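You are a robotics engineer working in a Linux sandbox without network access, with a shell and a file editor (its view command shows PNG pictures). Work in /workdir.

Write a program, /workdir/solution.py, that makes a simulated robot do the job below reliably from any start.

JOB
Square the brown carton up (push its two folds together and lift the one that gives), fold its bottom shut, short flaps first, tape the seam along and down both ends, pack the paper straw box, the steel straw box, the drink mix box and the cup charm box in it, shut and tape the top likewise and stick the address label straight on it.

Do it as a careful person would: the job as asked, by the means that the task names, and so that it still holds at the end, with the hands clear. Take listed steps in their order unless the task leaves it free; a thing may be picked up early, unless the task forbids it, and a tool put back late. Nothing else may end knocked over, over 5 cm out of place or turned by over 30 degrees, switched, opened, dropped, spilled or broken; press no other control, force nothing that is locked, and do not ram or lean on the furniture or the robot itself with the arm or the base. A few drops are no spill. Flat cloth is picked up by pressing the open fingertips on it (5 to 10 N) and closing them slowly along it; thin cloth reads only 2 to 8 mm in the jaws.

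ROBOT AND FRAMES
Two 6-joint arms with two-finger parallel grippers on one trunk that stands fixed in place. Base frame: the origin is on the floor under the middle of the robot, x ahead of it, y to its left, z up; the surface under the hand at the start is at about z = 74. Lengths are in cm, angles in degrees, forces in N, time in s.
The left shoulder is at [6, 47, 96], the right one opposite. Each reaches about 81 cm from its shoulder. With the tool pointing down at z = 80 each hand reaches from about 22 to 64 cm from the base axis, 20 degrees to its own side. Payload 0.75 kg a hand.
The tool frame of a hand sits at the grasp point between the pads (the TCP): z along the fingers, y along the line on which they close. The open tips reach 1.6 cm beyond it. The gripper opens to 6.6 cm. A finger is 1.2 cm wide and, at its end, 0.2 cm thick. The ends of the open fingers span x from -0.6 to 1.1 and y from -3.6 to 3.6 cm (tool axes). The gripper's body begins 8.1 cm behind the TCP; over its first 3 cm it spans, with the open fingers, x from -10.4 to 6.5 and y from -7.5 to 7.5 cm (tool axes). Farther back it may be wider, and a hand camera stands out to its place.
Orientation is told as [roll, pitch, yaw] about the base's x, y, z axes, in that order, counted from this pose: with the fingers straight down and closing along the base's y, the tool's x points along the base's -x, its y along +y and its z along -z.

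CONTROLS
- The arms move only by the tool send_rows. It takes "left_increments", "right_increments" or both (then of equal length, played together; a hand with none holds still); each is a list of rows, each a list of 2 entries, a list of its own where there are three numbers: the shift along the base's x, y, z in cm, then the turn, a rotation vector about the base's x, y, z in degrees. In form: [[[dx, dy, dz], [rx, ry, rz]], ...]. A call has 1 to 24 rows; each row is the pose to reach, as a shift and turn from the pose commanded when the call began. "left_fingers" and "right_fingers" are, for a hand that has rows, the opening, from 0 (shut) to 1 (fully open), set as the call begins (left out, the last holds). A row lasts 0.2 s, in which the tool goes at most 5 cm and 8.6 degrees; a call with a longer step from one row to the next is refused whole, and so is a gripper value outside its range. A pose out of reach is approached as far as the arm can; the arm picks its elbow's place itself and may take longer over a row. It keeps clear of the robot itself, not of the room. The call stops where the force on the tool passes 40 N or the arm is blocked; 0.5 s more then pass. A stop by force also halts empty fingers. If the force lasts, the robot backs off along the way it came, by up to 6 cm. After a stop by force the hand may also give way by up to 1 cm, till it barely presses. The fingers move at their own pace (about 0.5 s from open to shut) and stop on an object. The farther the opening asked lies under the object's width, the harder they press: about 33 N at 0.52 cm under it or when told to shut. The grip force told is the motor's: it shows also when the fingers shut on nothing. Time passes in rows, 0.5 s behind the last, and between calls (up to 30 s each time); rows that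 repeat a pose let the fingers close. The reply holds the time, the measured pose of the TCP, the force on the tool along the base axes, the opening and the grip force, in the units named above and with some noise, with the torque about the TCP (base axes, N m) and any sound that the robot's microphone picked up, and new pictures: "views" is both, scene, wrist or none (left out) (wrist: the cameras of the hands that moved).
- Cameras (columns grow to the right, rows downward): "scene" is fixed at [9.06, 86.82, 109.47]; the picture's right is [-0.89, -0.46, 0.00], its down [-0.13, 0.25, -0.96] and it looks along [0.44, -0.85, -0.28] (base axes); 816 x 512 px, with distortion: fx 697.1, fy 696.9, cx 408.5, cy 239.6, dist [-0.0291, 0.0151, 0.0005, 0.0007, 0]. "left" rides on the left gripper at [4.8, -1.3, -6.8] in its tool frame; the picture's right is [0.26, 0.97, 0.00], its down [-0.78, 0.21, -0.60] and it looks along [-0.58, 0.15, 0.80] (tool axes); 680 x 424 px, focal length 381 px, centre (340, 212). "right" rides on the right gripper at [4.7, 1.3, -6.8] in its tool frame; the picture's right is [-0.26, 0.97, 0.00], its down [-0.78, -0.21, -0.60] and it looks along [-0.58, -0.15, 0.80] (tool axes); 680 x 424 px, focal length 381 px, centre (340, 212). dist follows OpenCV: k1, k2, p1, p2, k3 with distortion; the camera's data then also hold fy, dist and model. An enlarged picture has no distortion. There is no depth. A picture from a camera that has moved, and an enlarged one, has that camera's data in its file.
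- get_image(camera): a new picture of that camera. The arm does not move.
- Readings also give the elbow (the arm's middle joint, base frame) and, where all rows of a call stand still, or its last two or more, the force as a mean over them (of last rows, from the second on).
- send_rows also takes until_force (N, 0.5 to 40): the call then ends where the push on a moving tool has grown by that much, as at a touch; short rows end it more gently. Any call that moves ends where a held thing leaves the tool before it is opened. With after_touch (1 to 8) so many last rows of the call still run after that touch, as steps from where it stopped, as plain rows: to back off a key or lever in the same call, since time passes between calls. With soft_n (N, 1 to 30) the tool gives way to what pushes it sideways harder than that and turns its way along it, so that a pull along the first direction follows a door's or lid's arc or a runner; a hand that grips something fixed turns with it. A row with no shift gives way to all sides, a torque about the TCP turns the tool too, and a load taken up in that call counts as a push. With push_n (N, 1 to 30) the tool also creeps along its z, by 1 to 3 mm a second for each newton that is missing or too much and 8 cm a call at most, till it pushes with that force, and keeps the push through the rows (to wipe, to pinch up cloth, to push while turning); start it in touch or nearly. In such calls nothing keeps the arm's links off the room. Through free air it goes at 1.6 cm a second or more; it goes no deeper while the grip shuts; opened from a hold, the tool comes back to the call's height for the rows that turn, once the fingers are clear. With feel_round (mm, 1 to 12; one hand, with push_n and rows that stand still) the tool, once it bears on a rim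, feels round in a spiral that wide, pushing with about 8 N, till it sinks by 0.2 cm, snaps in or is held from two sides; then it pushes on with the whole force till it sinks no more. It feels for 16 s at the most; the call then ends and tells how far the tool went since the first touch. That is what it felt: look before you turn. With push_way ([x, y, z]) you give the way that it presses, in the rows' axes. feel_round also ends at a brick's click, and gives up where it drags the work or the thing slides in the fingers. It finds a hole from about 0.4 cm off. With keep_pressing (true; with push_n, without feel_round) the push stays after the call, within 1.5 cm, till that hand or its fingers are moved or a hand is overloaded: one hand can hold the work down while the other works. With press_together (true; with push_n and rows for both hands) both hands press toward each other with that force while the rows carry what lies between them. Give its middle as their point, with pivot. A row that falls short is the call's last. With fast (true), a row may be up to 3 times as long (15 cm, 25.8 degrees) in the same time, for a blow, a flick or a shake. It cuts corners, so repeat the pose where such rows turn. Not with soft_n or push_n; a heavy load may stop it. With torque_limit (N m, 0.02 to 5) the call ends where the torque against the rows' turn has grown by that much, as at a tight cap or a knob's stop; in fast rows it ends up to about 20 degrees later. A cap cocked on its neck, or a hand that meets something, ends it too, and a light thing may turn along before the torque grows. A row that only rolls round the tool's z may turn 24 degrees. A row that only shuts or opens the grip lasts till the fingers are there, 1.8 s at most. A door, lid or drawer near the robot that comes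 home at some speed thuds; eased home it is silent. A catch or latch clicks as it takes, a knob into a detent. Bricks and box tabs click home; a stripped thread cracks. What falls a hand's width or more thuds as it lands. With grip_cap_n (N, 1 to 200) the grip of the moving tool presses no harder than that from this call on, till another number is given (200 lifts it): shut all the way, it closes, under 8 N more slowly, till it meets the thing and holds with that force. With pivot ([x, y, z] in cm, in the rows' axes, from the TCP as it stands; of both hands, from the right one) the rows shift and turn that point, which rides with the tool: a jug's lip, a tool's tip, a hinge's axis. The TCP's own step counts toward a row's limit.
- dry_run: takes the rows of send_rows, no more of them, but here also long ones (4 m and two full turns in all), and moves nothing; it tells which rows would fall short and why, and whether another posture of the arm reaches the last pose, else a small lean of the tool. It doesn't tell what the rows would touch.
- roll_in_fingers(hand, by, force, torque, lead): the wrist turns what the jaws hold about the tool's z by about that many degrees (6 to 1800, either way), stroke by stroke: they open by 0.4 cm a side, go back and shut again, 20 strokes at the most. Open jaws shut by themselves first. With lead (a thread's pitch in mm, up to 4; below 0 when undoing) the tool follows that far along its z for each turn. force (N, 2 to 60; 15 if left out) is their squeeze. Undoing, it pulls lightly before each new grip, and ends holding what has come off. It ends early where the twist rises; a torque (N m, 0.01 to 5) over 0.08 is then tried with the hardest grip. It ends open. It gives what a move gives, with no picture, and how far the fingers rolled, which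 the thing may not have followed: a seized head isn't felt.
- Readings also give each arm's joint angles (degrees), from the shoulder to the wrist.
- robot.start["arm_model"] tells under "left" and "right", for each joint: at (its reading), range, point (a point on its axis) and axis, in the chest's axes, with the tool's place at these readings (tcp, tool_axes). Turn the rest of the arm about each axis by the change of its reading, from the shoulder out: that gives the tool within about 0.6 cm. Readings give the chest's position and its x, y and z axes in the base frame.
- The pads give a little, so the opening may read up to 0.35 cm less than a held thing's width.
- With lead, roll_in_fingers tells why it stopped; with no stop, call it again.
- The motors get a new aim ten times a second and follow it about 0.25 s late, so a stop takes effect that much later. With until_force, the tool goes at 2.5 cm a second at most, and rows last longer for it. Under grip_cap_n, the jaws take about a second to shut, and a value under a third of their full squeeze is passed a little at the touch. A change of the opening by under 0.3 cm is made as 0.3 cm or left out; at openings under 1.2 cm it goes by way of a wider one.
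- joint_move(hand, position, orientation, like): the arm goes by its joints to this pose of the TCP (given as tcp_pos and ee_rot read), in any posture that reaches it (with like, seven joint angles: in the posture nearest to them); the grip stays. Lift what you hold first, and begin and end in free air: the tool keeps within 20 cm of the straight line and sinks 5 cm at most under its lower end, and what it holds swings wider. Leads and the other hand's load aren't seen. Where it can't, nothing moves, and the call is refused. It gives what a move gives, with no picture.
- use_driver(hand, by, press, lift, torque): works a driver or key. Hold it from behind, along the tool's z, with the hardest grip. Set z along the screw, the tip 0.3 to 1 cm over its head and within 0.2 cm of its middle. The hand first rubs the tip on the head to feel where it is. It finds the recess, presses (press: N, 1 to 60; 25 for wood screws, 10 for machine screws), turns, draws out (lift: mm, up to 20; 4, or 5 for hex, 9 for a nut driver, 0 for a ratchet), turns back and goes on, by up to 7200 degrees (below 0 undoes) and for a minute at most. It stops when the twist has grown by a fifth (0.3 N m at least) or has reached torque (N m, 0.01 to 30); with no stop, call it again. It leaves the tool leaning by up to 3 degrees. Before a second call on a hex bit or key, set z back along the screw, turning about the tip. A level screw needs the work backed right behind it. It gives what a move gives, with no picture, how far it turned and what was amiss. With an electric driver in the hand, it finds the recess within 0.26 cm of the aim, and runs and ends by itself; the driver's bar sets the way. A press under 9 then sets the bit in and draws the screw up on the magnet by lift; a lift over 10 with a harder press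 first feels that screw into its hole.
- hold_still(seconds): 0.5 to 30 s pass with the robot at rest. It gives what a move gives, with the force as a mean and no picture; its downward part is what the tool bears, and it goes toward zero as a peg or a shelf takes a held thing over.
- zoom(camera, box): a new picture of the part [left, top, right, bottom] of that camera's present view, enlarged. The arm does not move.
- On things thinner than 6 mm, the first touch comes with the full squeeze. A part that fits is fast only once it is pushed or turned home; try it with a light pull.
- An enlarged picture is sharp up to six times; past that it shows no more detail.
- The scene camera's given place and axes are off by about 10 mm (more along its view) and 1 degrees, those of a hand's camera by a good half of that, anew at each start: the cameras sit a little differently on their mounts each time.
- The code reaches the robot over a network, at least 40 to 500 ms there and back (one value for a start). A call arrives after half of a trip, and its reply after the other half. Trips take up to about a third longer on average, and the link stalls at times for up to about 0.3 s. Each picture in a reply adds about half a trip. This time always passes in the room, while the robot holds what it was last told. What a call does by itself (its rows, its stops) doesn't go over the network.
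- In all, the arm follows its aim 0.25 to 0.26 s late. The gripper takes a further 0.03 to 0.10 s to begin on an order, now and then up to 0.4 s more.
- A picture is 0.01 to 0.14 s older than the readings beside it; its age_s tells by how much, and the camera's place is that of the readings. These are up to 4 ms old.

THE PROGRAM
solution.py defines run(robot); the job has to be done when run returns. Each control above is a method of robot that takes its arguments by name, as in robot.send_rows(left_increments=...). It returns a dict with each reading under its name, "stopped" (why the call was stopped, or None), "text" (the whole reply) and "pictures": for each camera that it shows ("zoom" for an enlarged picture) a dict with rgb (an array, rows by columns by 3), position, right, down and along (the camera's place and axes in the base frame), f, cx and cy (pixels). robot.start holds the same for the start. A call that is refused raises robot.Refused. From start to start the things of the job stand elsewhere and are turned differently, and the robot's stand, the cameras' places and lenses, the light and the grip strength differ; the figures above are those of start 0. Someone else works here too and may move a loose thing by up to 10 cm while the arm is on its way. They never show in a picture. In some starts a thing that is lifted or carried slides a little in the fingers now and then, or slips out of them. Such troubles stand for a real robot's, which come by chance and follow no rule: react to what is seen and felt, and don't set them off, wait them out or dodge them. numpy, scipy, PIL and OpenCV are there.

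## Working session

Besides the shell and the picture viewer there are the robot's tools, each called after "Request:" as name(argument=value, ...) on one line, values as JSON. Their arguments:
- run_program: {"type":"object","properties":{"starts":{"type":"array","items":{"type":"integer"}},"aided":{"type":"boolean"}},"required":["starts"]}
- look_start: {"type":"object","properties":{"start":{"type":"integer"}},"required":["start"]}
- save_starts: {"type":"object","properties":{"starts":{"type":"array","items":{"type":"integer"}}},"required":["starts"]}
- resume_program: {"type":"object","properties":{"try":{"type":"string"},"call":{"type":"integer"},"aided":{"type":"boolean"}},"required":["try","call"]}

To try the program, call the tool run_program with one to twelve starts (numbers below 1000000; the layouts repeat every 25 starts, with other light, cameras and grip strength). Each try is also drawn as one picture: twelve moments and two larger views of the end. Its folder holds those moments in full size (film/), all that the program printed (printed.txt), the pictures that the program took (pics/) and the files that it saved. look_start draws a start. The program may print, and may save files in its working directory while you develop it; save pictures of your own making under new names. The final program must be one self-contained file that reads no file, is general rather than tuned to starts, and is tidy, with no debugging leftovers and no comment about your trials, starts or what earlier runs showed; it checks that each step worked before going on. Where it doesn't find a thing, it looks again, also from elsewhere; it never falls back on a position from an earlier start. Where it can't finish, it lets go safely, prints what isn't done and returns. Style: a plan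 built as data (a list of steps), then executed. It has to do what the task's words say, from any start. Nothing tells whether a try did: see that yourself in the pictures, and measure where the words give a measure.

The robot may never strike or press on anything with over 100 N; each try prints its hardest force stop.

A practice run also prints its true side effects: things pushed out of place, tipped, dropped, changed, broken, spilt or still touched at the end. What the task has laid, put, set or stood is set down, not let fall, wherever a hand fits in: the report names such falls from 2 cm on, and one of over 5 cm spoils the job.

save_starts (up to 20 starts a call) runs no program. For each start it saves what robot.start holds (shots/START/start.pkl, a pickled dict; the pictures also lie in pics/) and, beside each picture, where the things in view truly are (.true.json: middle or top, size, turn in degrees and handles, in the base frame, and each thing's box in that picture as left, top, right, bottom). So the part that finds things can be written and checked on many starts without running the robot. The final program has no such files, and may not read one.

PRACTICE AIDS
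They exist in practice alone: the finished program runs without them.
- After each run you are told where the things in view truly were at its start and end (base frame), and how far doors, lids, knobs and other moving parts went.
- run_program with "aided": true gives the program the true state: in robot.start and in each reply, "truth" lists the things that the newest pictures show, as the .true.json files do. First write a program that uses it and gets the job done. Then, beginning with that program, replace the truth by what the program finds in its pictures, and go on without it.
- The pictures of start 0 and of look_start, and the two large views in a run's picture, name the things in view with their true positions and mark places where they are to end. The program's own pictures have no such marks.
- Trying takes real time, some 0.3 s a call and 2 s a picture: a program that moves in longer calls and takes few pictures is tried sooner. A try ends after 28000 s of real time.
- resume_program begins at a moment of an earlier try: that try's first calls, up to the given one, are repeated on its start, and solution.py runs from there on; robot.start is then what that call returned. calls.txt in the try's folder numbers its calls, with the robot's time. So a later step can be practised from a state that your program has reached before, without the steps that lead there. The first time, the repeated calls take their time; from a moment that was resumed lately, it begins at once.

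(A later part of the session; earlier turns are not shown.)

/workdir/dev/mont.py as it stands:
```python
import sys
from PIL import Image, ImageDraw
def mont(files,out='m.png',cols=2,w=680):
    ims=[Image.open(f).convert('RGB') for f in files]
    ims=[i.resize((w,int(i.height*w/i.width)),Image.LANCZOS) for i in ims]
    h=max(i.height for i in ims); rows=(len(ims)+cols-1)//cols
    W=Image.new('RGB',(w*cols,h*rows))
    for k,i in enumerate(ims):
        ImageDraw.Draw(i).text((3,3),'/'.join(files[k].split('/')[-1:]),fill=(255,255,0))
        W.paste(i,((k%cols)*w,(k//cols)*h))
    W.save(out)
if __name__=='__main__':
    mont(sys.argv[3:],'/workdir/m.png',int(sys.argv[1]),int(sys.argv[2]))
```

```bash
cd /workdir && ls runs/100_start6 && python3 dev/mont.py 3 600 runs/100_start6/l*.jpg && cat dev/devlib.py
```

```text
calls.txt
ck_take_label.pkl
film
film.png
l0857_at.jpg
l0859_shut.jpg
l0861_1.jpg
l0863_2.jpg
l0865_3.jpg
l0867_4.jpg
l0869_5.jpg
l0871_up.jpg
pics
printed.txt
solution.py
v0829_001_glance.jpg
v0829_002_glance.jpg
v0829_glance.pkl
v0833_003_carton.jpg
v0833_004_carton.jpg
v0833_carton.pkl
v0846_005_carton.jpg
v0846_006_carton.jpg
v0846_carton.pkl
v0850_007_label.jpg
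v0850_label.pkl

import pickle, base64, sys, time, io, traceback
np.set_printoptions(precision=2, suppress=True, linewidth=200)
DEV={'truth':{},'n':0,'pics':0}
def T(o): return {t['name'].replace('brown carton ',''):t for t in o.get('truth',[])}
class Tap:
    def __init__(s,robot,n=0): s.r=robot; DEV['n']=n; s.start=robot.start; s.Refused=robot.Refused; DEV['truth'].update(T(robot.start)); DEV['scene']=DEV.get('scene') or {k:v for k,v in robot.start.get('pictures',{}).get('scene',{}).items() if k!='rgb'}; DEV['robot']=s
    def __getattr__(s,name):
        f=getattr(s.r,name)
        def call(**kw):
            DEV['n']+=1; o=f(**kw); DEV['last']=o
            if o.get('truth'): DEV['truth'].update(T(o)); DEV['seen']=o
            for l in o['text'].split('\n'):
                if name in('send_rows','hold_still','joint_move') and not l.startswith(('time','left_','right_','chest','stops so')) and 'joints allow' not in l and not l.startswith('heard: rip'): print(f"   >> #{DEV['n']}",l[:200])
            return o
        return call
def zoom_at(P,size):
    p=DEV['scene']; d=np.array(P,float)-p['position']; z=d@p['along']; u,v=p['cx']+p['f']*(d@p['right'])/z,p['cy']+p['f']*(d@p['down'])/z; H,W=512,816
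    r=min(size/2*p['f']/z,W/2-1); rh=r*H/W; u=np.clip(u,r,W-r); v=np.clip(v,rh,H-rh)
    return DEV['robot'].zoom(camera='scene',box=[int(u-r),int(v-rh),int(u+r),int(v+rh)])
def st(b,tag='',hands=HANDS):
    s=f"{tag} #{DEV['n']}"
    for h in hands:
        a=b.arms[h]; s+=f" | {h[0]} p={a.pose.p.round(1)} e={(a.pose.p-a.goal.p).round(1)} er={np.round(turn_vector(a.pose.r@a.goal.r.T),0)} g={a.gap} m={joint_margin(a.joints):.0f}"
    print(s)
def ck(job,name):
    r=job.rig.robot; job.rig.robot=None; f=io.BytesIO()
    class P(pickle.Pickler):
        def persistent_id(s,o):
            if isinstance(o,type) and globals().get(o.__name__) is o and o.__module__==__name__: return o.__name__
    P(f).dump((job,DEV['scene'])); pickle.dump((DEV['n'],None,f.getvalue()),open(f'ck_{name}.pkl','wb')); job.rig.robot=r
RESUME=AFTER=None
def begin(robot):
    if RESUME is None: return Job(Tap(robot))
    n,_,s=pickle.loads(base64.b64decode(RESUME))
    class U(pickle.Unpickler):
        def persistent_load(s,n): return globals()[n]
    job,DEV['scene']=U(io.BytesIO(s)).load(); job.rig.robot=Tap(robot,n); job.rig.note(robot.start); return job
def overlay(view,camera,blocks,text=''):
    im=cv2.resize(view.rgb,None,fx=1.5,fy=1.5); im[cv2.resize(view.clear,None,fx=1.5,fy=1.5)<.5]//=2
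    m=view.edge_matches(blocks,camera,3)
    if len(m[0]):
        for p,t,s in zip(camera.project(block_points(blocks,m[0],m[1])),m[4],m[5]):
            cv2.circle(im,(int(1.5*p[0]+.75),int(1.5*p[1]+.75)),2,(255,0,0) if t<.2 else (0,255,0) if s else (0,255,255),-1)
    cv2.putText(im,text,(6,28),0,.9,(255,255,0),2); return im
def gun_true(t,near,ty=None):
    c=np.array(t['centre']); h=np.array(t['handles'][0])
    def f(w):
        R=turn(w)@near.r; tl=np.degrees(np.arccos(np.clip(R[2,2],-1,1)))
        return np.r_[(c+R@vec(-9.35,-1.83,0.05)-h)/.05,(tl-t['tilt'])/.4,wrap(atand(R[1,0],R[0,0])-t['yaw'])*np.hypot(R[0,0],R[1,0])/.5*(abs(R[2,0])<.9),w/100,(0 if ty is None else (R[:,2]@ty)/.03)]
    return Pose(c,turn(optimize.least_squares(f,np.zeros(3)+.01).x)@near.r)
def carton_true(t,prior):
    fl=dict(prior.flaps); th=prior.opening
    for w in WALLS:
        for e in ENDS:
            if f'{w} {e} flap' in t: fl[w,e]=t[f'{w} {e} flap']['now']
    for w in ('left','right','back'):
        if f'{w} wall' in t: th=t[f'{w} wall']['now'] if w!='back' else 180-t[f'{w} wall']['now']
    def mk(x): return Carton(Pose(prior.pose.p+x[:3],turn(x[3:6])@prior.pose.r),th,fl)
    def f(x):
        c=mk(x); r=[x*1e-3]
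        if 'brown carton' in t: r.append(c.wall('front').p-t['brown carton']['centre'])
        for w in WALLS:
            if f'{w} wall' in t: r.append(c.wall(w).p-t[f'{w} wall']['centre'])
            for e in ENDS:
                d=t.get(f'{w} {e} flap')
                if d: F=c.flap(w,e); r+=[F.p-d['pivot'],F@vec(0,0,3.5)-d['centre']]
        return np.concatenate(r)
    s=optimize.least_squares(f,np.zeros(6)); c=mk(s.x); c.err=np.abs(s.fun).max(); return c
def cs(c):
    return f"p={c.pose.p.round(1)} yaw={c.pose.yaw:.0f} ez={c.pose.r[2,2]:.2f} o={c.opening:.0f} "+' '.join(e[0]+'='+','.join(str(round(c.flaps[w,e])) for w in WALLS) for e in ENDS if any(abs(c.flaps[w,e])>2 for w in WALLS))
def see(prior,tag='',size=55):
    t=T(zoom_at(prior.pose.p,size))
    if t: c=carton_true(t,prior); print('  true',tag,f"#{DEV['n']}",cs(c)); return c
NAMES={'label':'address label','tape gun':'red tape gun'}
def dbg(tag,views=(),built=(),pose=None,carton=None,support=0,**kw):
    s=f"{tag} #{DEV['n']} sup={support:.2f}"
    if pose is not None:
        s+=f" p={pose.p.round(1)} yaw={pose.yaw:.1f}"; t=DEV['truth'].get(NAMES.get(tag,tag))
        if t: s+=f"  err={(pose.p-t['centre']).round(1)} {wrap(pose.yaw-t['yaw'],90):.1f}"
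    if carton is not None:
        s+=' '+cs(carton)
        if DEV.get('seen') and DEV['seen'] is DEV['last']:
            c=carton_true(T(DEV['seen']),carton); s+=f" ERR={(carton.pose.p-c.pose.p).round(1)}{turn_vector(carton.pose.r@c.pose.r.T).round(0)} o{carton.opening-c.opening:.0f} "+' '.join(f'{k[0][0]}{k[1][0]}{carton.flaps[k]-v:.0f}' for k,v in c.flaps.items() if abs(carton.flaps[k]-v)>4)
    if 'doubt' in kw: n=kw.pop('numbers'); d=kw.pop('doubt'); s+=f"\n  L{n[:12].round(1)} R{n[12:24].round(1)}\n  doubt {d[[0,1,2,6,7,8,9,10]]} {d[[12,13,14,18,19,20,21,22]]}"
    if not (DEV.get('quiet') and support>DEV['quiet'] and tag!='carton'): print(s,*[f'{k}={v}' for k,v in kw.items()])
    if views and tag!='cal': pickle.dump(([(cv2.imencode('.png',v.rgb)[1],v.camera.pose.p,v.camera.pose.r,v.white) for v in views],DEV['truth'],T(DEV.get('seen',{}))),open(f"v{DEV['n']:04d}_{tag.split()[0]}.pkl",'wb'))
    for v,b in zip(views,built):
        DEV['pics']+=1; cv2.imwrite(f"v{DEV['n']:04d}_{DEV['pics']:03d}_{tag.split()[0]}.jpg",overlay(v,*b,f"#{DEV['n']} {tag} {support:.2f}")[:,:,::-1])
def ik(h,p): q,m=best_posture(h,p if isinstance(p,list) else [p]); return q.round(),round(m)
def steps(j,*names):
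    names=[n if isinstance(n,tuple) else (n,) for n in names]; keys=['_'.join(map(str,n)).replace(' ','') for n in names]
    for n in names[keys.index(AFTER)+1 if AFTER in keys else 0:]:
        print('==',*n)
        try: getattr(j,n[0])(*n[1:])
        except Trouble as e: print('TROUBLE',e); see(j.carton,'end'); return False
        ck(j,'_'.join(map(str,n)).replace(' ',''))
    return True
def trace(j,chunk=99,size=55,extra=None):
    old=getattr(Rig,'_play',Rig.play); Rig._play=old; state={'c':j.carton}
    if not chunk: Rig.play=old; return
    def play(s,paths,gaps=None,**k):
        n=max(map(len,paths.values())); fr=sys._getframe(2); name=fr.f_code.co_name
        if name in('travel','settle','flip_wrist'): return old(s,paths,gaps,**k)
        for a in range(0,n,chunk):
            r=old(s,{h:p[a:a+chunk] for h,p in paths.items()},gaps,**k)
            if extra: extra(f'L{fr.f_lineno}')
            else: state['c']=see(state['c'],f'{name[:5]}{fr.f_lineno}',size) or state['c']
            if r: return r
    Rig.play=play
def gsee(j,tag='',size=45):
    a=j.rig.right; g=a.pose@j.hold.inv(); t=T(zoom_at(g.p,size))
    if 'red tape gun' not in t: print(tag,'gun unseen'); return
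    e=gun_true(t['red tape gun'],g,a.pose.r[:,1]); h=e.inv()@a.pose; c=carton_true(t,j.carton) if any('wall' in k for k in t) else j.carton; u=c.upright().inv()
    print(f"  gun {tag} #{DEV['n']} hold={h.p.round(1)} b={atand(h.r[0,2],-h.r[2,2]):.1f} flex={-57*h.r[0,1]:.0f} roller true={(u@(e@GUN_ROLLER)).round(1)} est={(j.carton.upright().inv()@(g@GUN_ROLLER)).round(1)} steer={57*(u.r@e.r[:,2])[1]:.1f} g={a.gap} m={joint_margin(a.joints):.0f} c={(c.pose.p-j.carton.pose.p).round(1)[:2]} f={[round(c.flaps[w,e]) for e in ENDS for w in LONG]}")
    return h

def lsee(j,tag='',size=26,at=None):
    a=j.rig.right; o=zoom_at(a.pose@(4*Z) if at is None else at,size); t=T(o).get('address label'); u=j.carton.upright().inv()
    cv2.imwrite(f"l{DEV['n']:04d}_{tag}.jpg",o['pictures']['zoom']['rgb'][:,:,::-1])
    print(f"  label {tag} #{DEV['n']} g={a.gap} tip={(a.pose@(TIP*Z)).round(1)} {j.rig.heard[-20:]}",t and {k:v for k,v in t.items() if k not in('name','box')}); j.rig.heard=''
```

View /workdir/m.png

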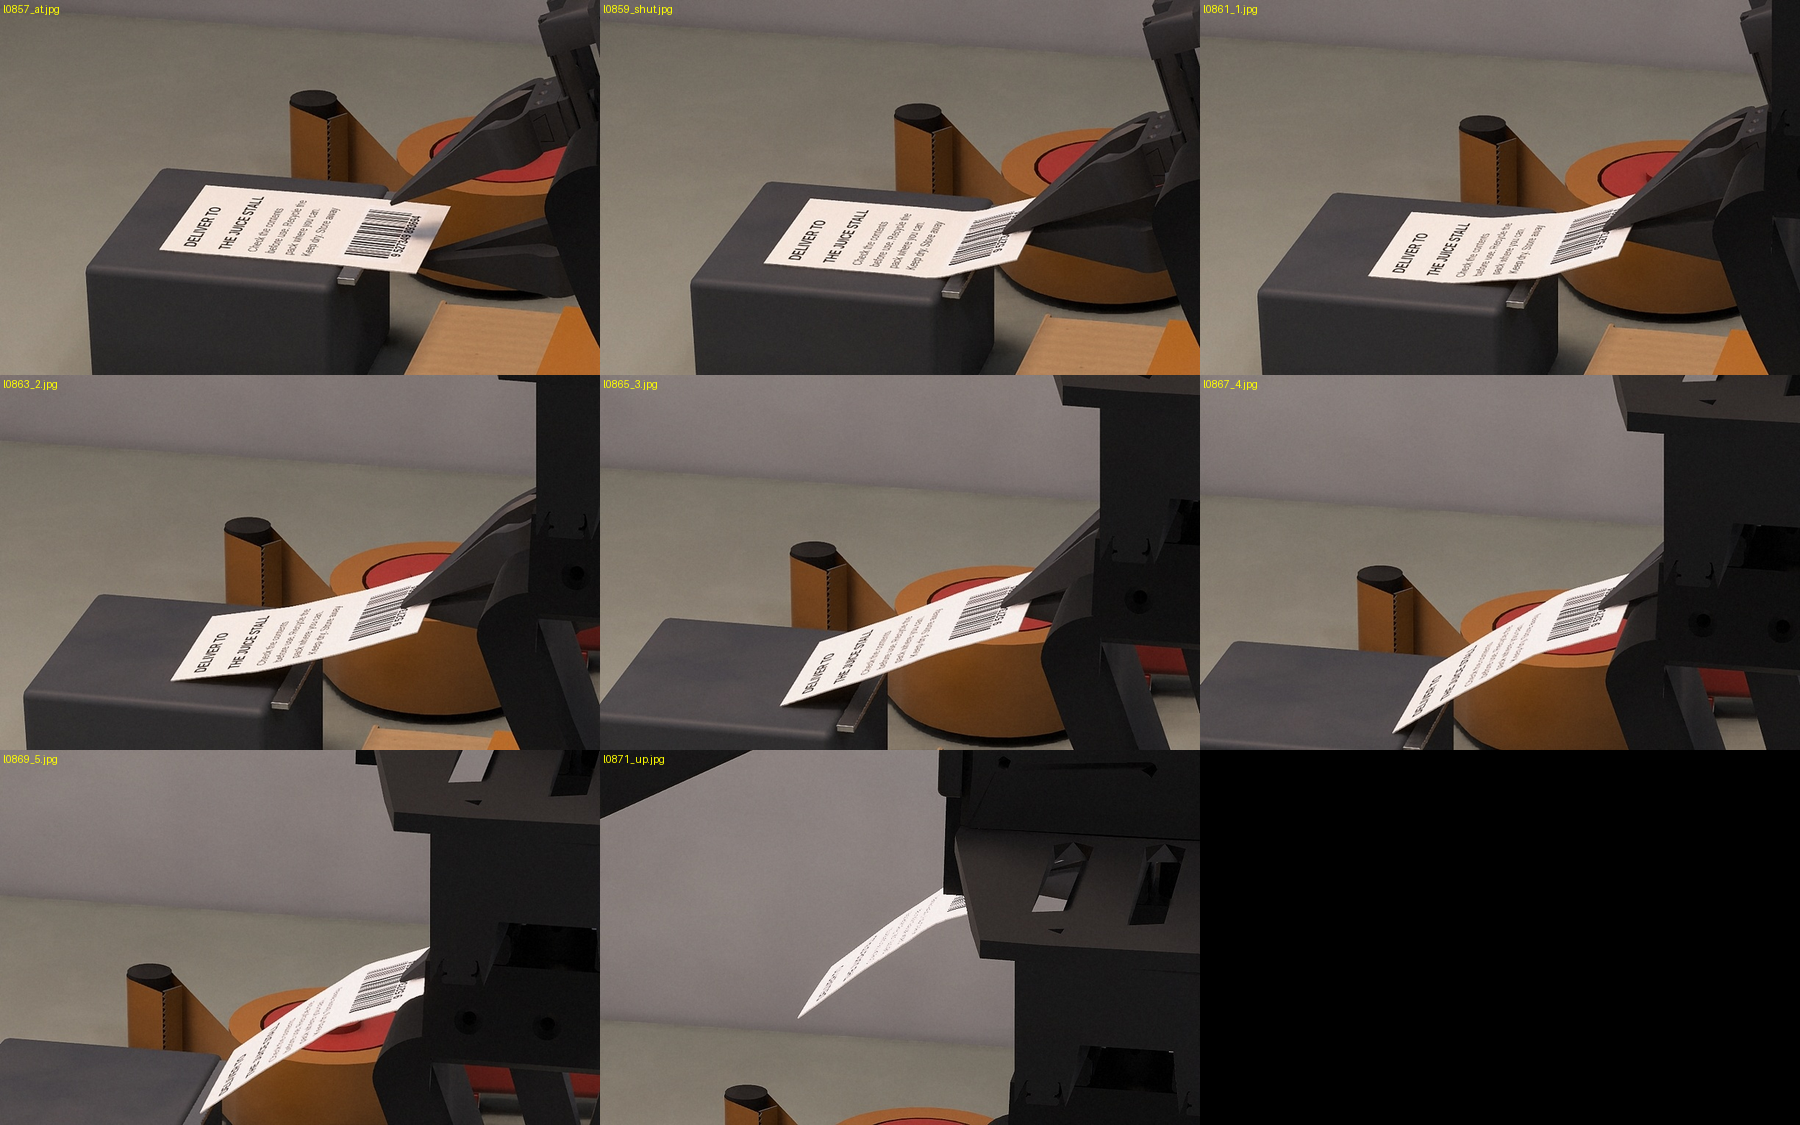

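```bash
cd /workdir && cat dev/p0_math.py dev/p1_rig.py
```

```text
import re
from functools import partial

import cv2
import numpy as np
from scipy import ndimage, optimize
from scipy.spatial.transform import Rotation

# ---------------------------------------------------------------- geometry

X, Y, Z = np.eye(3)
TABLE = 74.0
TOOL_DOWN = np.diag([-1.0, 1.0, -1.0])
HANDS = ("left", "right")


def vec(*values):
    return np.array(values, float)


def unit(v):
    return np.asarray(v, float) / np.linalg.norm(v)


def turn(axis, degrees=1.0):
    """Rotation matrix of the rotation vector axis * degrees."""
    return cv2.Rodrigues(np.radians(np.asarray(axis, float) * degrees))[0]


def turn_vector(rot):
    return Rotation.from_matrix(rot).as_rotvec(degrees=True)


def sind(degrees):
    return np.sin(np.radians(degrees))


def cosd(degrees):
    return np.cos(np.radians(degrees))


def atand(y, x):
    return np.degrees(np.arctan2(y, x))


def wrap(degrees, period=360.0):
    return (degrees + period / 2) % period - period / 2


def aim(along, camera_side):
    """Tool axes with the fingers along `along` and the hand camera toward `camera_side`."""
    z = unit(along)
    x = unit(camera_side - z * (camera_side @ z))
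    return np.column_stack([x, np.cross(z, x), z])


def lean(toward, degrees, camera_side=None):
    """Tool axes with the fingers pointing down and by some degrees toward a level direction."""
    return aim(-Z * cosd(degrees) + toward * sind(degrees), -toward if camera_side is None else camera_side)


class Pose:
    """A rigid frame; `@` chains frames or carries points into the parent frame."""

    def __init__(self, p=(0, 0, 0), r=np.eye(3)):
        self.p, self.r = np.array(p, float), np.array(r, float)

    def __matmul__(self, other):
        if isinstance(other, Pose):
            return Pose(self.p + self.r @ other.p, self.r @ other.r)
        return np.asarray(other, float) @ self.r.T + self.p

    def __add__(self, shift):
        return Pose(self.p + shift, self.r)

    def __sub__(self, shift):
        return Pose(self.p - shift, self.r)

    def inv(self):
        return Pose(-self.r.T @ self.p, self.r.T)

    def turned(self, rot, about):
        return Pose(about + rot @ (self.p - about), rot @ self.r)

    def toward(self, other, share):
        return Pose(self.p + share * (other.p - self.p), turn(turn_vector(other.r @ self.r.T), share) @ self.r)

    def gap(self, other):
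        """Distance and angle to another pose."""
        return np.linalg.norm(other.p - self.p), np.linalg.norm(turn_vector(other.r @ self.r.T))

    @property
    def yaw(self):
        return atand(self.r[1, 0], self.r[0, 0])


def level(p, yaw):
    return Pose(p, turn(Z, yaw))


# ---------------------------------------------------------------- the arms' kinematics

SHOULDER = {"left": vec(6, 47, 96), "right": vec(6, -47, 96)}
MIRROR = {"left": vec(-1, 1, 1, -1, 1, -1), "right": np.ones(6)}
UPPER_ARM, FOREARM, HAND_LENGTH = vec(5.955, 0, 30), 30.0, 19.97
WRIST_ZERO = np.array([[0.0, 0, 1], [0, 1, 0], [-1, 0, 0]])
EASY_POSTURE = vec(30, 20, 90, 0, 70, 0)
JOINT_LOW, JOINT_HIGH = vec(-175, -104, 16, -175, -105, -175), vec(175, 70, 178, 175, 126, 175)


def forward(hand, joints):
    q = joints * MIRROR[hand]
    upper = turn(Z, q[0]) @ turn(Y, q[1])
    fore = upper @ turn(Y, q[2] - 90)
    tool = fore @ turn(X, q[3]) @ turn(Y, q[4]) @ turn(X, q[5]) @ WRIST_ZERO
    return Pose(SHOULDER[hand] + upper @ UPPER_ARM + FOREARM * fore[:, 0] + HAND_LENGTH * tool[:, 2], tool)


def postures(hand, pose):
    """The two sets of joint angles, wrist bent either way, that bring the tool to a pose or nearest to it."""
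    wrist = pose.p - HAND_LENGTH * pose.r[:, 2] - SHOULDER[hand]
    upper, span = np.linalg.norm(UPPER_ARM), np.linalg.norm(wrist)
    offset = atand(UPPER_ARM[0], UPPER_ARM[2])
    bend = np.degrees(np.arccos(np.clip((span**2 - upper**2 - FOREARM**2) / (2 * upper * FOREARM), -1, 1)))
    pitch = atand(np.hypot(wrist[0], wrist[1]), wrist[2]) - atand(FOREARM * sind(bend), upper + FOREARM * cosd(bend))
    arm = [atand(wrist[1], wrist[0]), pitch - offset, bend + offset]
    m = (turn(Z, arm[0]) @ turn(Y, arm[1] + arm[2] - 90)).T @ pose.r @ WRIST_ZERO.T
    roll, nod, spin = atand(m[1, 0], -m[2, 0]), atand(np.hypot(m[1, 0], m[2, 0]), m[0, 0]), atand(m[0, 1], m[0, 2])
    return [MIRROR[hand] * vec(*arm, *wrap(w)) for w in (vec(roll, nod, spin), vec(roll + 180, -nod, spin + 180))]


def inverse(hand, pose, near):
    """The joint angles for a tool pose that are reached from `near` without flipping the wrist."""
    return near + min((wrap(q - near) for q in postures(hand, pose)), key=lambda change: np.abs(change).sum())


def joint_margin(joints):
    """Degrees left to the nearest joint's end."""
    return min((joints - JOINT_LOW).min(), (JOINT_HIGH - joints).min())


def best_posture(hand, poses, near=EASY_POSTURE):
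    """The joint angles at the first pose from which the arm follows the others best, and its least margin."""
    rated = []
    for first in postures(hand, poses[0]):
        joints, margin = first, 25.0
        for pose in poses:
            joints = inverse(hand, pose, joints)
            margin = min(margin, joint_margin(joints))
        rated.append((margin - 0.02 * np.abs(first - near).sum(), margin, first))
    _, margin, first = max(rated, key=lambda entry: entry[0])
    return first, margin


# ---------------------------------------------------------------- moving the arms

JOINT_FRICTION = vec(0.23, 0.68, 0.46, 0.18, 0.14, 0.39)  # degrees by which each joint trails its aim
JOINT_SAG = np.array([[0, 0.026, 0.024, 0, 0, 0],  # degrees per cm of lever: of the wrist,
                      [0, 0, 0.01, 0.014, 0.02, 0],  # of the hand's length
                      [0, 0, 0, 0, 0.28, 0.35]])  # and of the tool's x axis
JOINT_GIVE = vec(0.21, 0.21, 0.21, 1.0, 1.0, 1.0)  # degrees per N m
FULL_GAP = 6.6
TIP = 1.6  # the fingertips reach this far beyond the TCP
FLANK = 21  # degrees by which the fingers widen on the side away from the camera
HAND_OUTLINE = np.array([[0, 3.6, TIP], [0, -3.6, TIP], [6.5, 0, -7], [-10.5, 0, -11], [0, 7.5, -8], [0, -7.5, -8],
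                         [0, 0, -24]])


class Trouble(Exception):
    """A step has not worked."""


def sag(hand, joints):
    """The angles by which the aims have to lead for the arm to bear its own weight."""
    def heights(q):
        pose = forward(hand, q)
        return vec(pose.p[2] - HAND_LENGTH * pose.r[2, 2], HAND_LENGTH * pose.r[2, 2], pose.r[2, 0])

    levers = (np.array([heights(joints + step) for step in np.eye(6)]) - heights(joints)) / np.radians(1)
    return (JOINT_SAG * levers.T).sum(axis=0)


def give(hand, joints, point, force):
    """The angles by which the joints yield to a force on a point of the tool."""
    def place(q):
        return forward(hand, q) @ point

    levers = (np.array([place(joints + step) for step in np.eye(6)]) - place(joints)) / np.radians(1) / 100
    return JOINT_GIVE * (levers @ force)


def at_tip(point, axes):
    """The tool pose that has its fingertips at `point`."""
    return Pose(point - TIP * axes[:, 2], axes)


class Push(Pose):
    """A tool pose in which a point of the tool presses with a force."""

    def __init__(self, pose, force, point=TIP * Z):
        super().__init__(pose.p, pose.r)
        self.force, self.point = np.array(force, float), point


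def between(a, b, share):
    """The goal part way from one goal to another."""
    pushes = [goal for goal in (a, b) if isinstance(goal, Push)]
    if not pushes:
        return a.toward(b, share)
    first, last = (getattr(goal, "force", np.zeros(3)) for goal in (a, b))
    return Push(a.toward(b, share), first + share * (last - first), pushes[-1].point)


def sweep(hand, joints, hold, first, last, rows=16):
    """Tool poses that carry a held thing's middle along a straight line while the wrist joints turn evenly."""
    start, end = inverse(hand, first @ hold, joints), inverse(hand, last @ hold, EASY_POSTURE)
    poses = []
    for share in np.linspace(0, 1, rows + 1):
        q, wanted = start + share * (end - start), first.p + share * (last.p - first.p)
        q[:3] = optimize.least_squares(lambda arm: forward(hand, vec(*arm, *q[3:])) @ hold.inv().p - wanted, q[:3]).x
        poses.append(forward(hand, q))
    return poses


def read_pose(reply, hand):
    rot = Rotation.from_euler("xyz", reply[hand + "_ee_rot"], degrees=True).as_matrix()
    return Pose(reply[hand + "_tcp_pos"], rot @ TOOL_DOWN)


def camera_pose(picture):
    axes = np.column_stack([picture["right"], picture["down"], picture["along"]])
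    return Pose(picture["position"], Rotation.from_matrix(axes).as_matrix())


class Arm:
    """Where one hand truly is and is meant to be, and the command that brings the soft joints there."""

    def __init__(self, name, start):
        self.name = name
        self.error = np.zeros(6)  # true joint angles less the read ones
        self.mount = read_pose(start, name).inv() @ camera_pose(start["pictures"][name])
        self.mount_error = Pose()
        self.load = None  # the point of the tool at which a held thing weighs, and its weight
        self.outline = HAND_OUTLINE
        self.read(start)
        self.stand()
        self.sent = Pose(forward(name, self.joints + sag(name, self.joints)).p, TOOL_DOWN)

    def read(self, reply):
        name = self.name
        self.read_joints = inverse(name, read_pose(reply, name), np.delete(reply[name + "_joint angles"], 2))
        self.gap = reply[name + "_finger_gap"]

    @property
    def pose(self):
        return forward(self.name, self.read_joints + self.error)

    def stand(self):
        """Take the present pose as the goal, as the robot does after a stop."""
        self.joints, self.goal = self.read_joints + self.error, self.pose
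        self.lag, self.trim, self.lead = np.zeros(6), np.zeros(6), np.zeros(6)
        self.sent = forward(self.name, self.read_joints)

    def calibrate(self, numbers):
        self.joints = self.joints + numbers[6:] - self.error
        self.mount_error, self.error = Pose(numbers[:3], turn(numbers[3:6])), numbers[6:]
        self.goal = forward(self.name, self.joints)

    def command_for(self, goal):
        joints = inverse(self.name, goal, self.joints)
        self.lag = np.clip(self.lag + 3 * (joints - self.joints), -JOINT_FRICTION, JOINT_FRICTION)
        self.joints, self.goal = joints, goal
        self.lead = self.lag + self.trim + sag(self.name, joints)
        if self.load:
            self.lead -= give(self.name, joints, self.load[0], -Z * self.load[1])
        if isinstance(goal, Push):
            self.lead += give(self.name, joints, goal.point, goal.force)
        return forward(self.name, np.clip(joints - self.error + self.lead, JOINT_LOW + 1, JOINT_HIGH - 1))


class Rig:
    """The two arms, moved by poses."""

    right_limit = -66.0  # the hands keep this side of the wall at the table's right end

    def __init__(self, robot):
        self.robot = robot
        self.arms = {hand: Arm(hand, robot.start) for hand in HANDS}
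        self.left, self.right = self.arms["left"], self.arms["right"]
        self.ceiling = TABLE + 10  # the hands travel above this height
        self.heard = ""

    def in_reach(self, hand, pose):
        """Whether the arm can stand there with room to spare, clear of the trunk and the wall."""
        wrist = pose @ vec(0, 0, -HAND_LENGTH)
        return (np.linalg.norm(wrist - SHOULDER[hand]) < 58 and wrist[0] > np.interp(wrist[2], [100, 112], [21, 13])
                and np.linalg.norm((wrist - SHOULDER[hand])[:2]) > 15 and (pose @ HAND_OUTLINE)[:, 1].min() > self.right_limit)

    def note(self, reply):
        for hand, arm in self.arms.items():
            if hand + "_tcp_pos" in reply:
                arm.read(reply)
        self.heard += "".join(line for line in reply["text"].splitlines() if line.startswith("heard"))
        return reply

    def play(self, paths, gaps=None, **options):
        """Send lists of goal poses, one for each row. Returns why the call was stopped, or None."""
        commands = self.within_row_limits({h: [self.arms[h].command_for(g) for g in path] for h, path in paths.items()})
        fingers = {h + "_fingers": float(np.clip(g / FULL_GAP, 0, 1)) for h, g in (gaps or {}).items()}
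        for first in range(0, max(map(len, commands.values())), 22):
            rows = {}
            for hand, poses in commands.items():
                arm, part = self.arms[hand], poses[first:first + 22]
                rows[hand + "_increments"] = [
                    [(c.p - arm.sent.p).tolist(), turn_vector(c.r @ arm.sent.r.T).tolist()] for c in part]
                arm.sent = part[-1]
            reply = self.note(self.robot.send_rows(**rows, **fingers, **options))
            for hand in commands:
                arm = self.arms[hand]
                if reply["stopped"]:
                    arm.stand()
                elif re.search(rf"{hand} hand out of reach.*\b{len(part)}\b", reply["text"]):
                    arm.sent = forward(hand, arm.read_joints + arm.lead)
            if reply["stopped"]:
                return reply["stopped"]
        return None

    def within_row_limits(self, commands):
        """Split rows that are too long."""
        out = {h: [self.arms[h].sent] for h in commands}
        for row in zip(*commands.values()):
            last = {h: out[h][-1] for h in commands}
            parts = 1 + int(max(np.max(last[h].gap(c) / vec(4.8, 8.0)) for h, c in zip(commands, row)))
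            for hand, pose in zip(commands, row):
                out[hand] += [last[hand].toward(pose, (k + 1) / parts) for k in range(parts)]
        return {h: poses[1:] for h, poses in out.items()}

    def move(self, left=None, right=None, step=4.0, spin=7.0, rest=0, gaps=None, **options):
        """Go straight to a pose, or through a list of them; `step` cm and `spin` degrees a row at most."""
        ways = {h: w if isinstance(w, list) else [w] for h, w in zip(HANDS, (left, right)) if w is not None}
        for hand in gaps or {}:
            ways.setdefault(hand, [self.arms[hand].goal])
        paths = {h: [self.arms[h].goal] for h in ways}
        for leg in range(max(map(len, ways.values()))):
            ends = {h: (paths[h][-1], w[min(leg, len(w) - 1)]) for h, w in ways.items()}
            rows = 1 + int(max(np.max(a.gap(b) / vec(step, spin)) for a, b in ends.values()) - 1e-6)
            rise = max(np.linalg.norm(getattr(b, "force", 0) - getattr(a, "force", 0)) for a, b in ends.values())
            rows = max(rows, int(rise / 4))
            for hand, (a, b) in ends.items():
                paths[hand] += [between(a, b, (k + 1) / rows) for k in range(rows)]
        stopped = self.play({h: p[1:] + p[-1:] * rest for h, p in paths.items()}, gaps, **options)
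        if stopped and "until_force" not in options:
            raise Trouble(f"a move was stopped: {stopped}")
        return stopped

    def travel(self, left=None, right=None, gaps=None):
        """Go joint by joint, above the ceiling, to a pose or to the first of a list in a posture that suits all."""
        ways = {}
        for hand, goal in zip(HANDS, (left, right)):
            if goal is not None:
                arm = self.arms[hand]
                joints = best_posture(hand, goal if isinstance(goal, list) else [goal], arm.joints)[0]
                if joints[4] * arm.joints[4] < 150:
                    self.flip_wrist(arm, joints)
                ways[hand], arm.trim = (arm.joints, joints), np.zeros(6)
        rows = 1 + int(max(np.abs(b - a).max() for a, b in ways.values()) / 6)
        paths = {}
        for hand, (a, b) in ways.items():
            poses = [forward(hand, a + (b - a) * k / rows) for k in range(rows + 1)]
            paths[hand] = [self.lifted(self.arms[hand], pose) for pose in poses] + poses[-1:]
        self.move(**paths, spin=7.7, rest=1, gaps=gaps)

    def lifted(self, arm, pose, spare=0.0):
        return pose + Z * max(0, self.ceiling + spare - (pose @ arm.outline)[:, 2].min())

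    def flip_wrist(self, arm, joints):
        """Rows cannot be trusted to lead through the straight wrist, so the arm goes by its joints."""
        self.move(**{arm.name: self.lifted(arm, arm.goal, 5)})
        goal = self.lifted(arm, forward(arm.name, joints), 5)
        arm.joints, arm.lag, arm.trim = inverse(arm.name, goal, joints), np.zeros(6), np.zeros(6)
        arm.sent = arm.command_for(goal)
        angles = Rotation.from_matrix(arm.sent.r @ TOOL_DOWN).as_euler("xyz", degrees=True)
        reply = self.note(self.robot.joint_move(hand=arm.name, position=arm.sent.p.tolist(), orientation=angles.tolist(),
                                                like=np.insert(arm.joints, 2, 0).tolist()))
        if reply["stopped"]:
            arm.stand()
            raise Trouble(f"the {arm.name} arm was stopped on its way")

    def settle(self, *hands, within=0.15, tries=2):
        """In free air: trim the commands until the hands stand where they are meant to."""
        for _ in range(tries):
            off = [self.arms[h] for h in hands if np.any(self.arms[h].pose.gap(self.arms[h].goal) > vec(within, 0.8))]
            if not off:
                break
            for arm in off:
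                miss = np.clip(arm.joints - arm.read_joints - arm.error, -2, 2)
                arm.trim, arm.lag = arm.trim + 0.8 * miss, np.clip(arm.lag + 1.5 * miss, -JOINT_FRICTION, JOINT_FRICTION)
            self.move(**{arm.name: arm.goal for arm in off}, rest=1)

    def grip(self, rows=4, **gaps):
        options = {k: gaps.pop(k) for k in list(gaps) if k not in HANDS}
        self.move(gaps=gaps, rest=rows - 1, **options)
```

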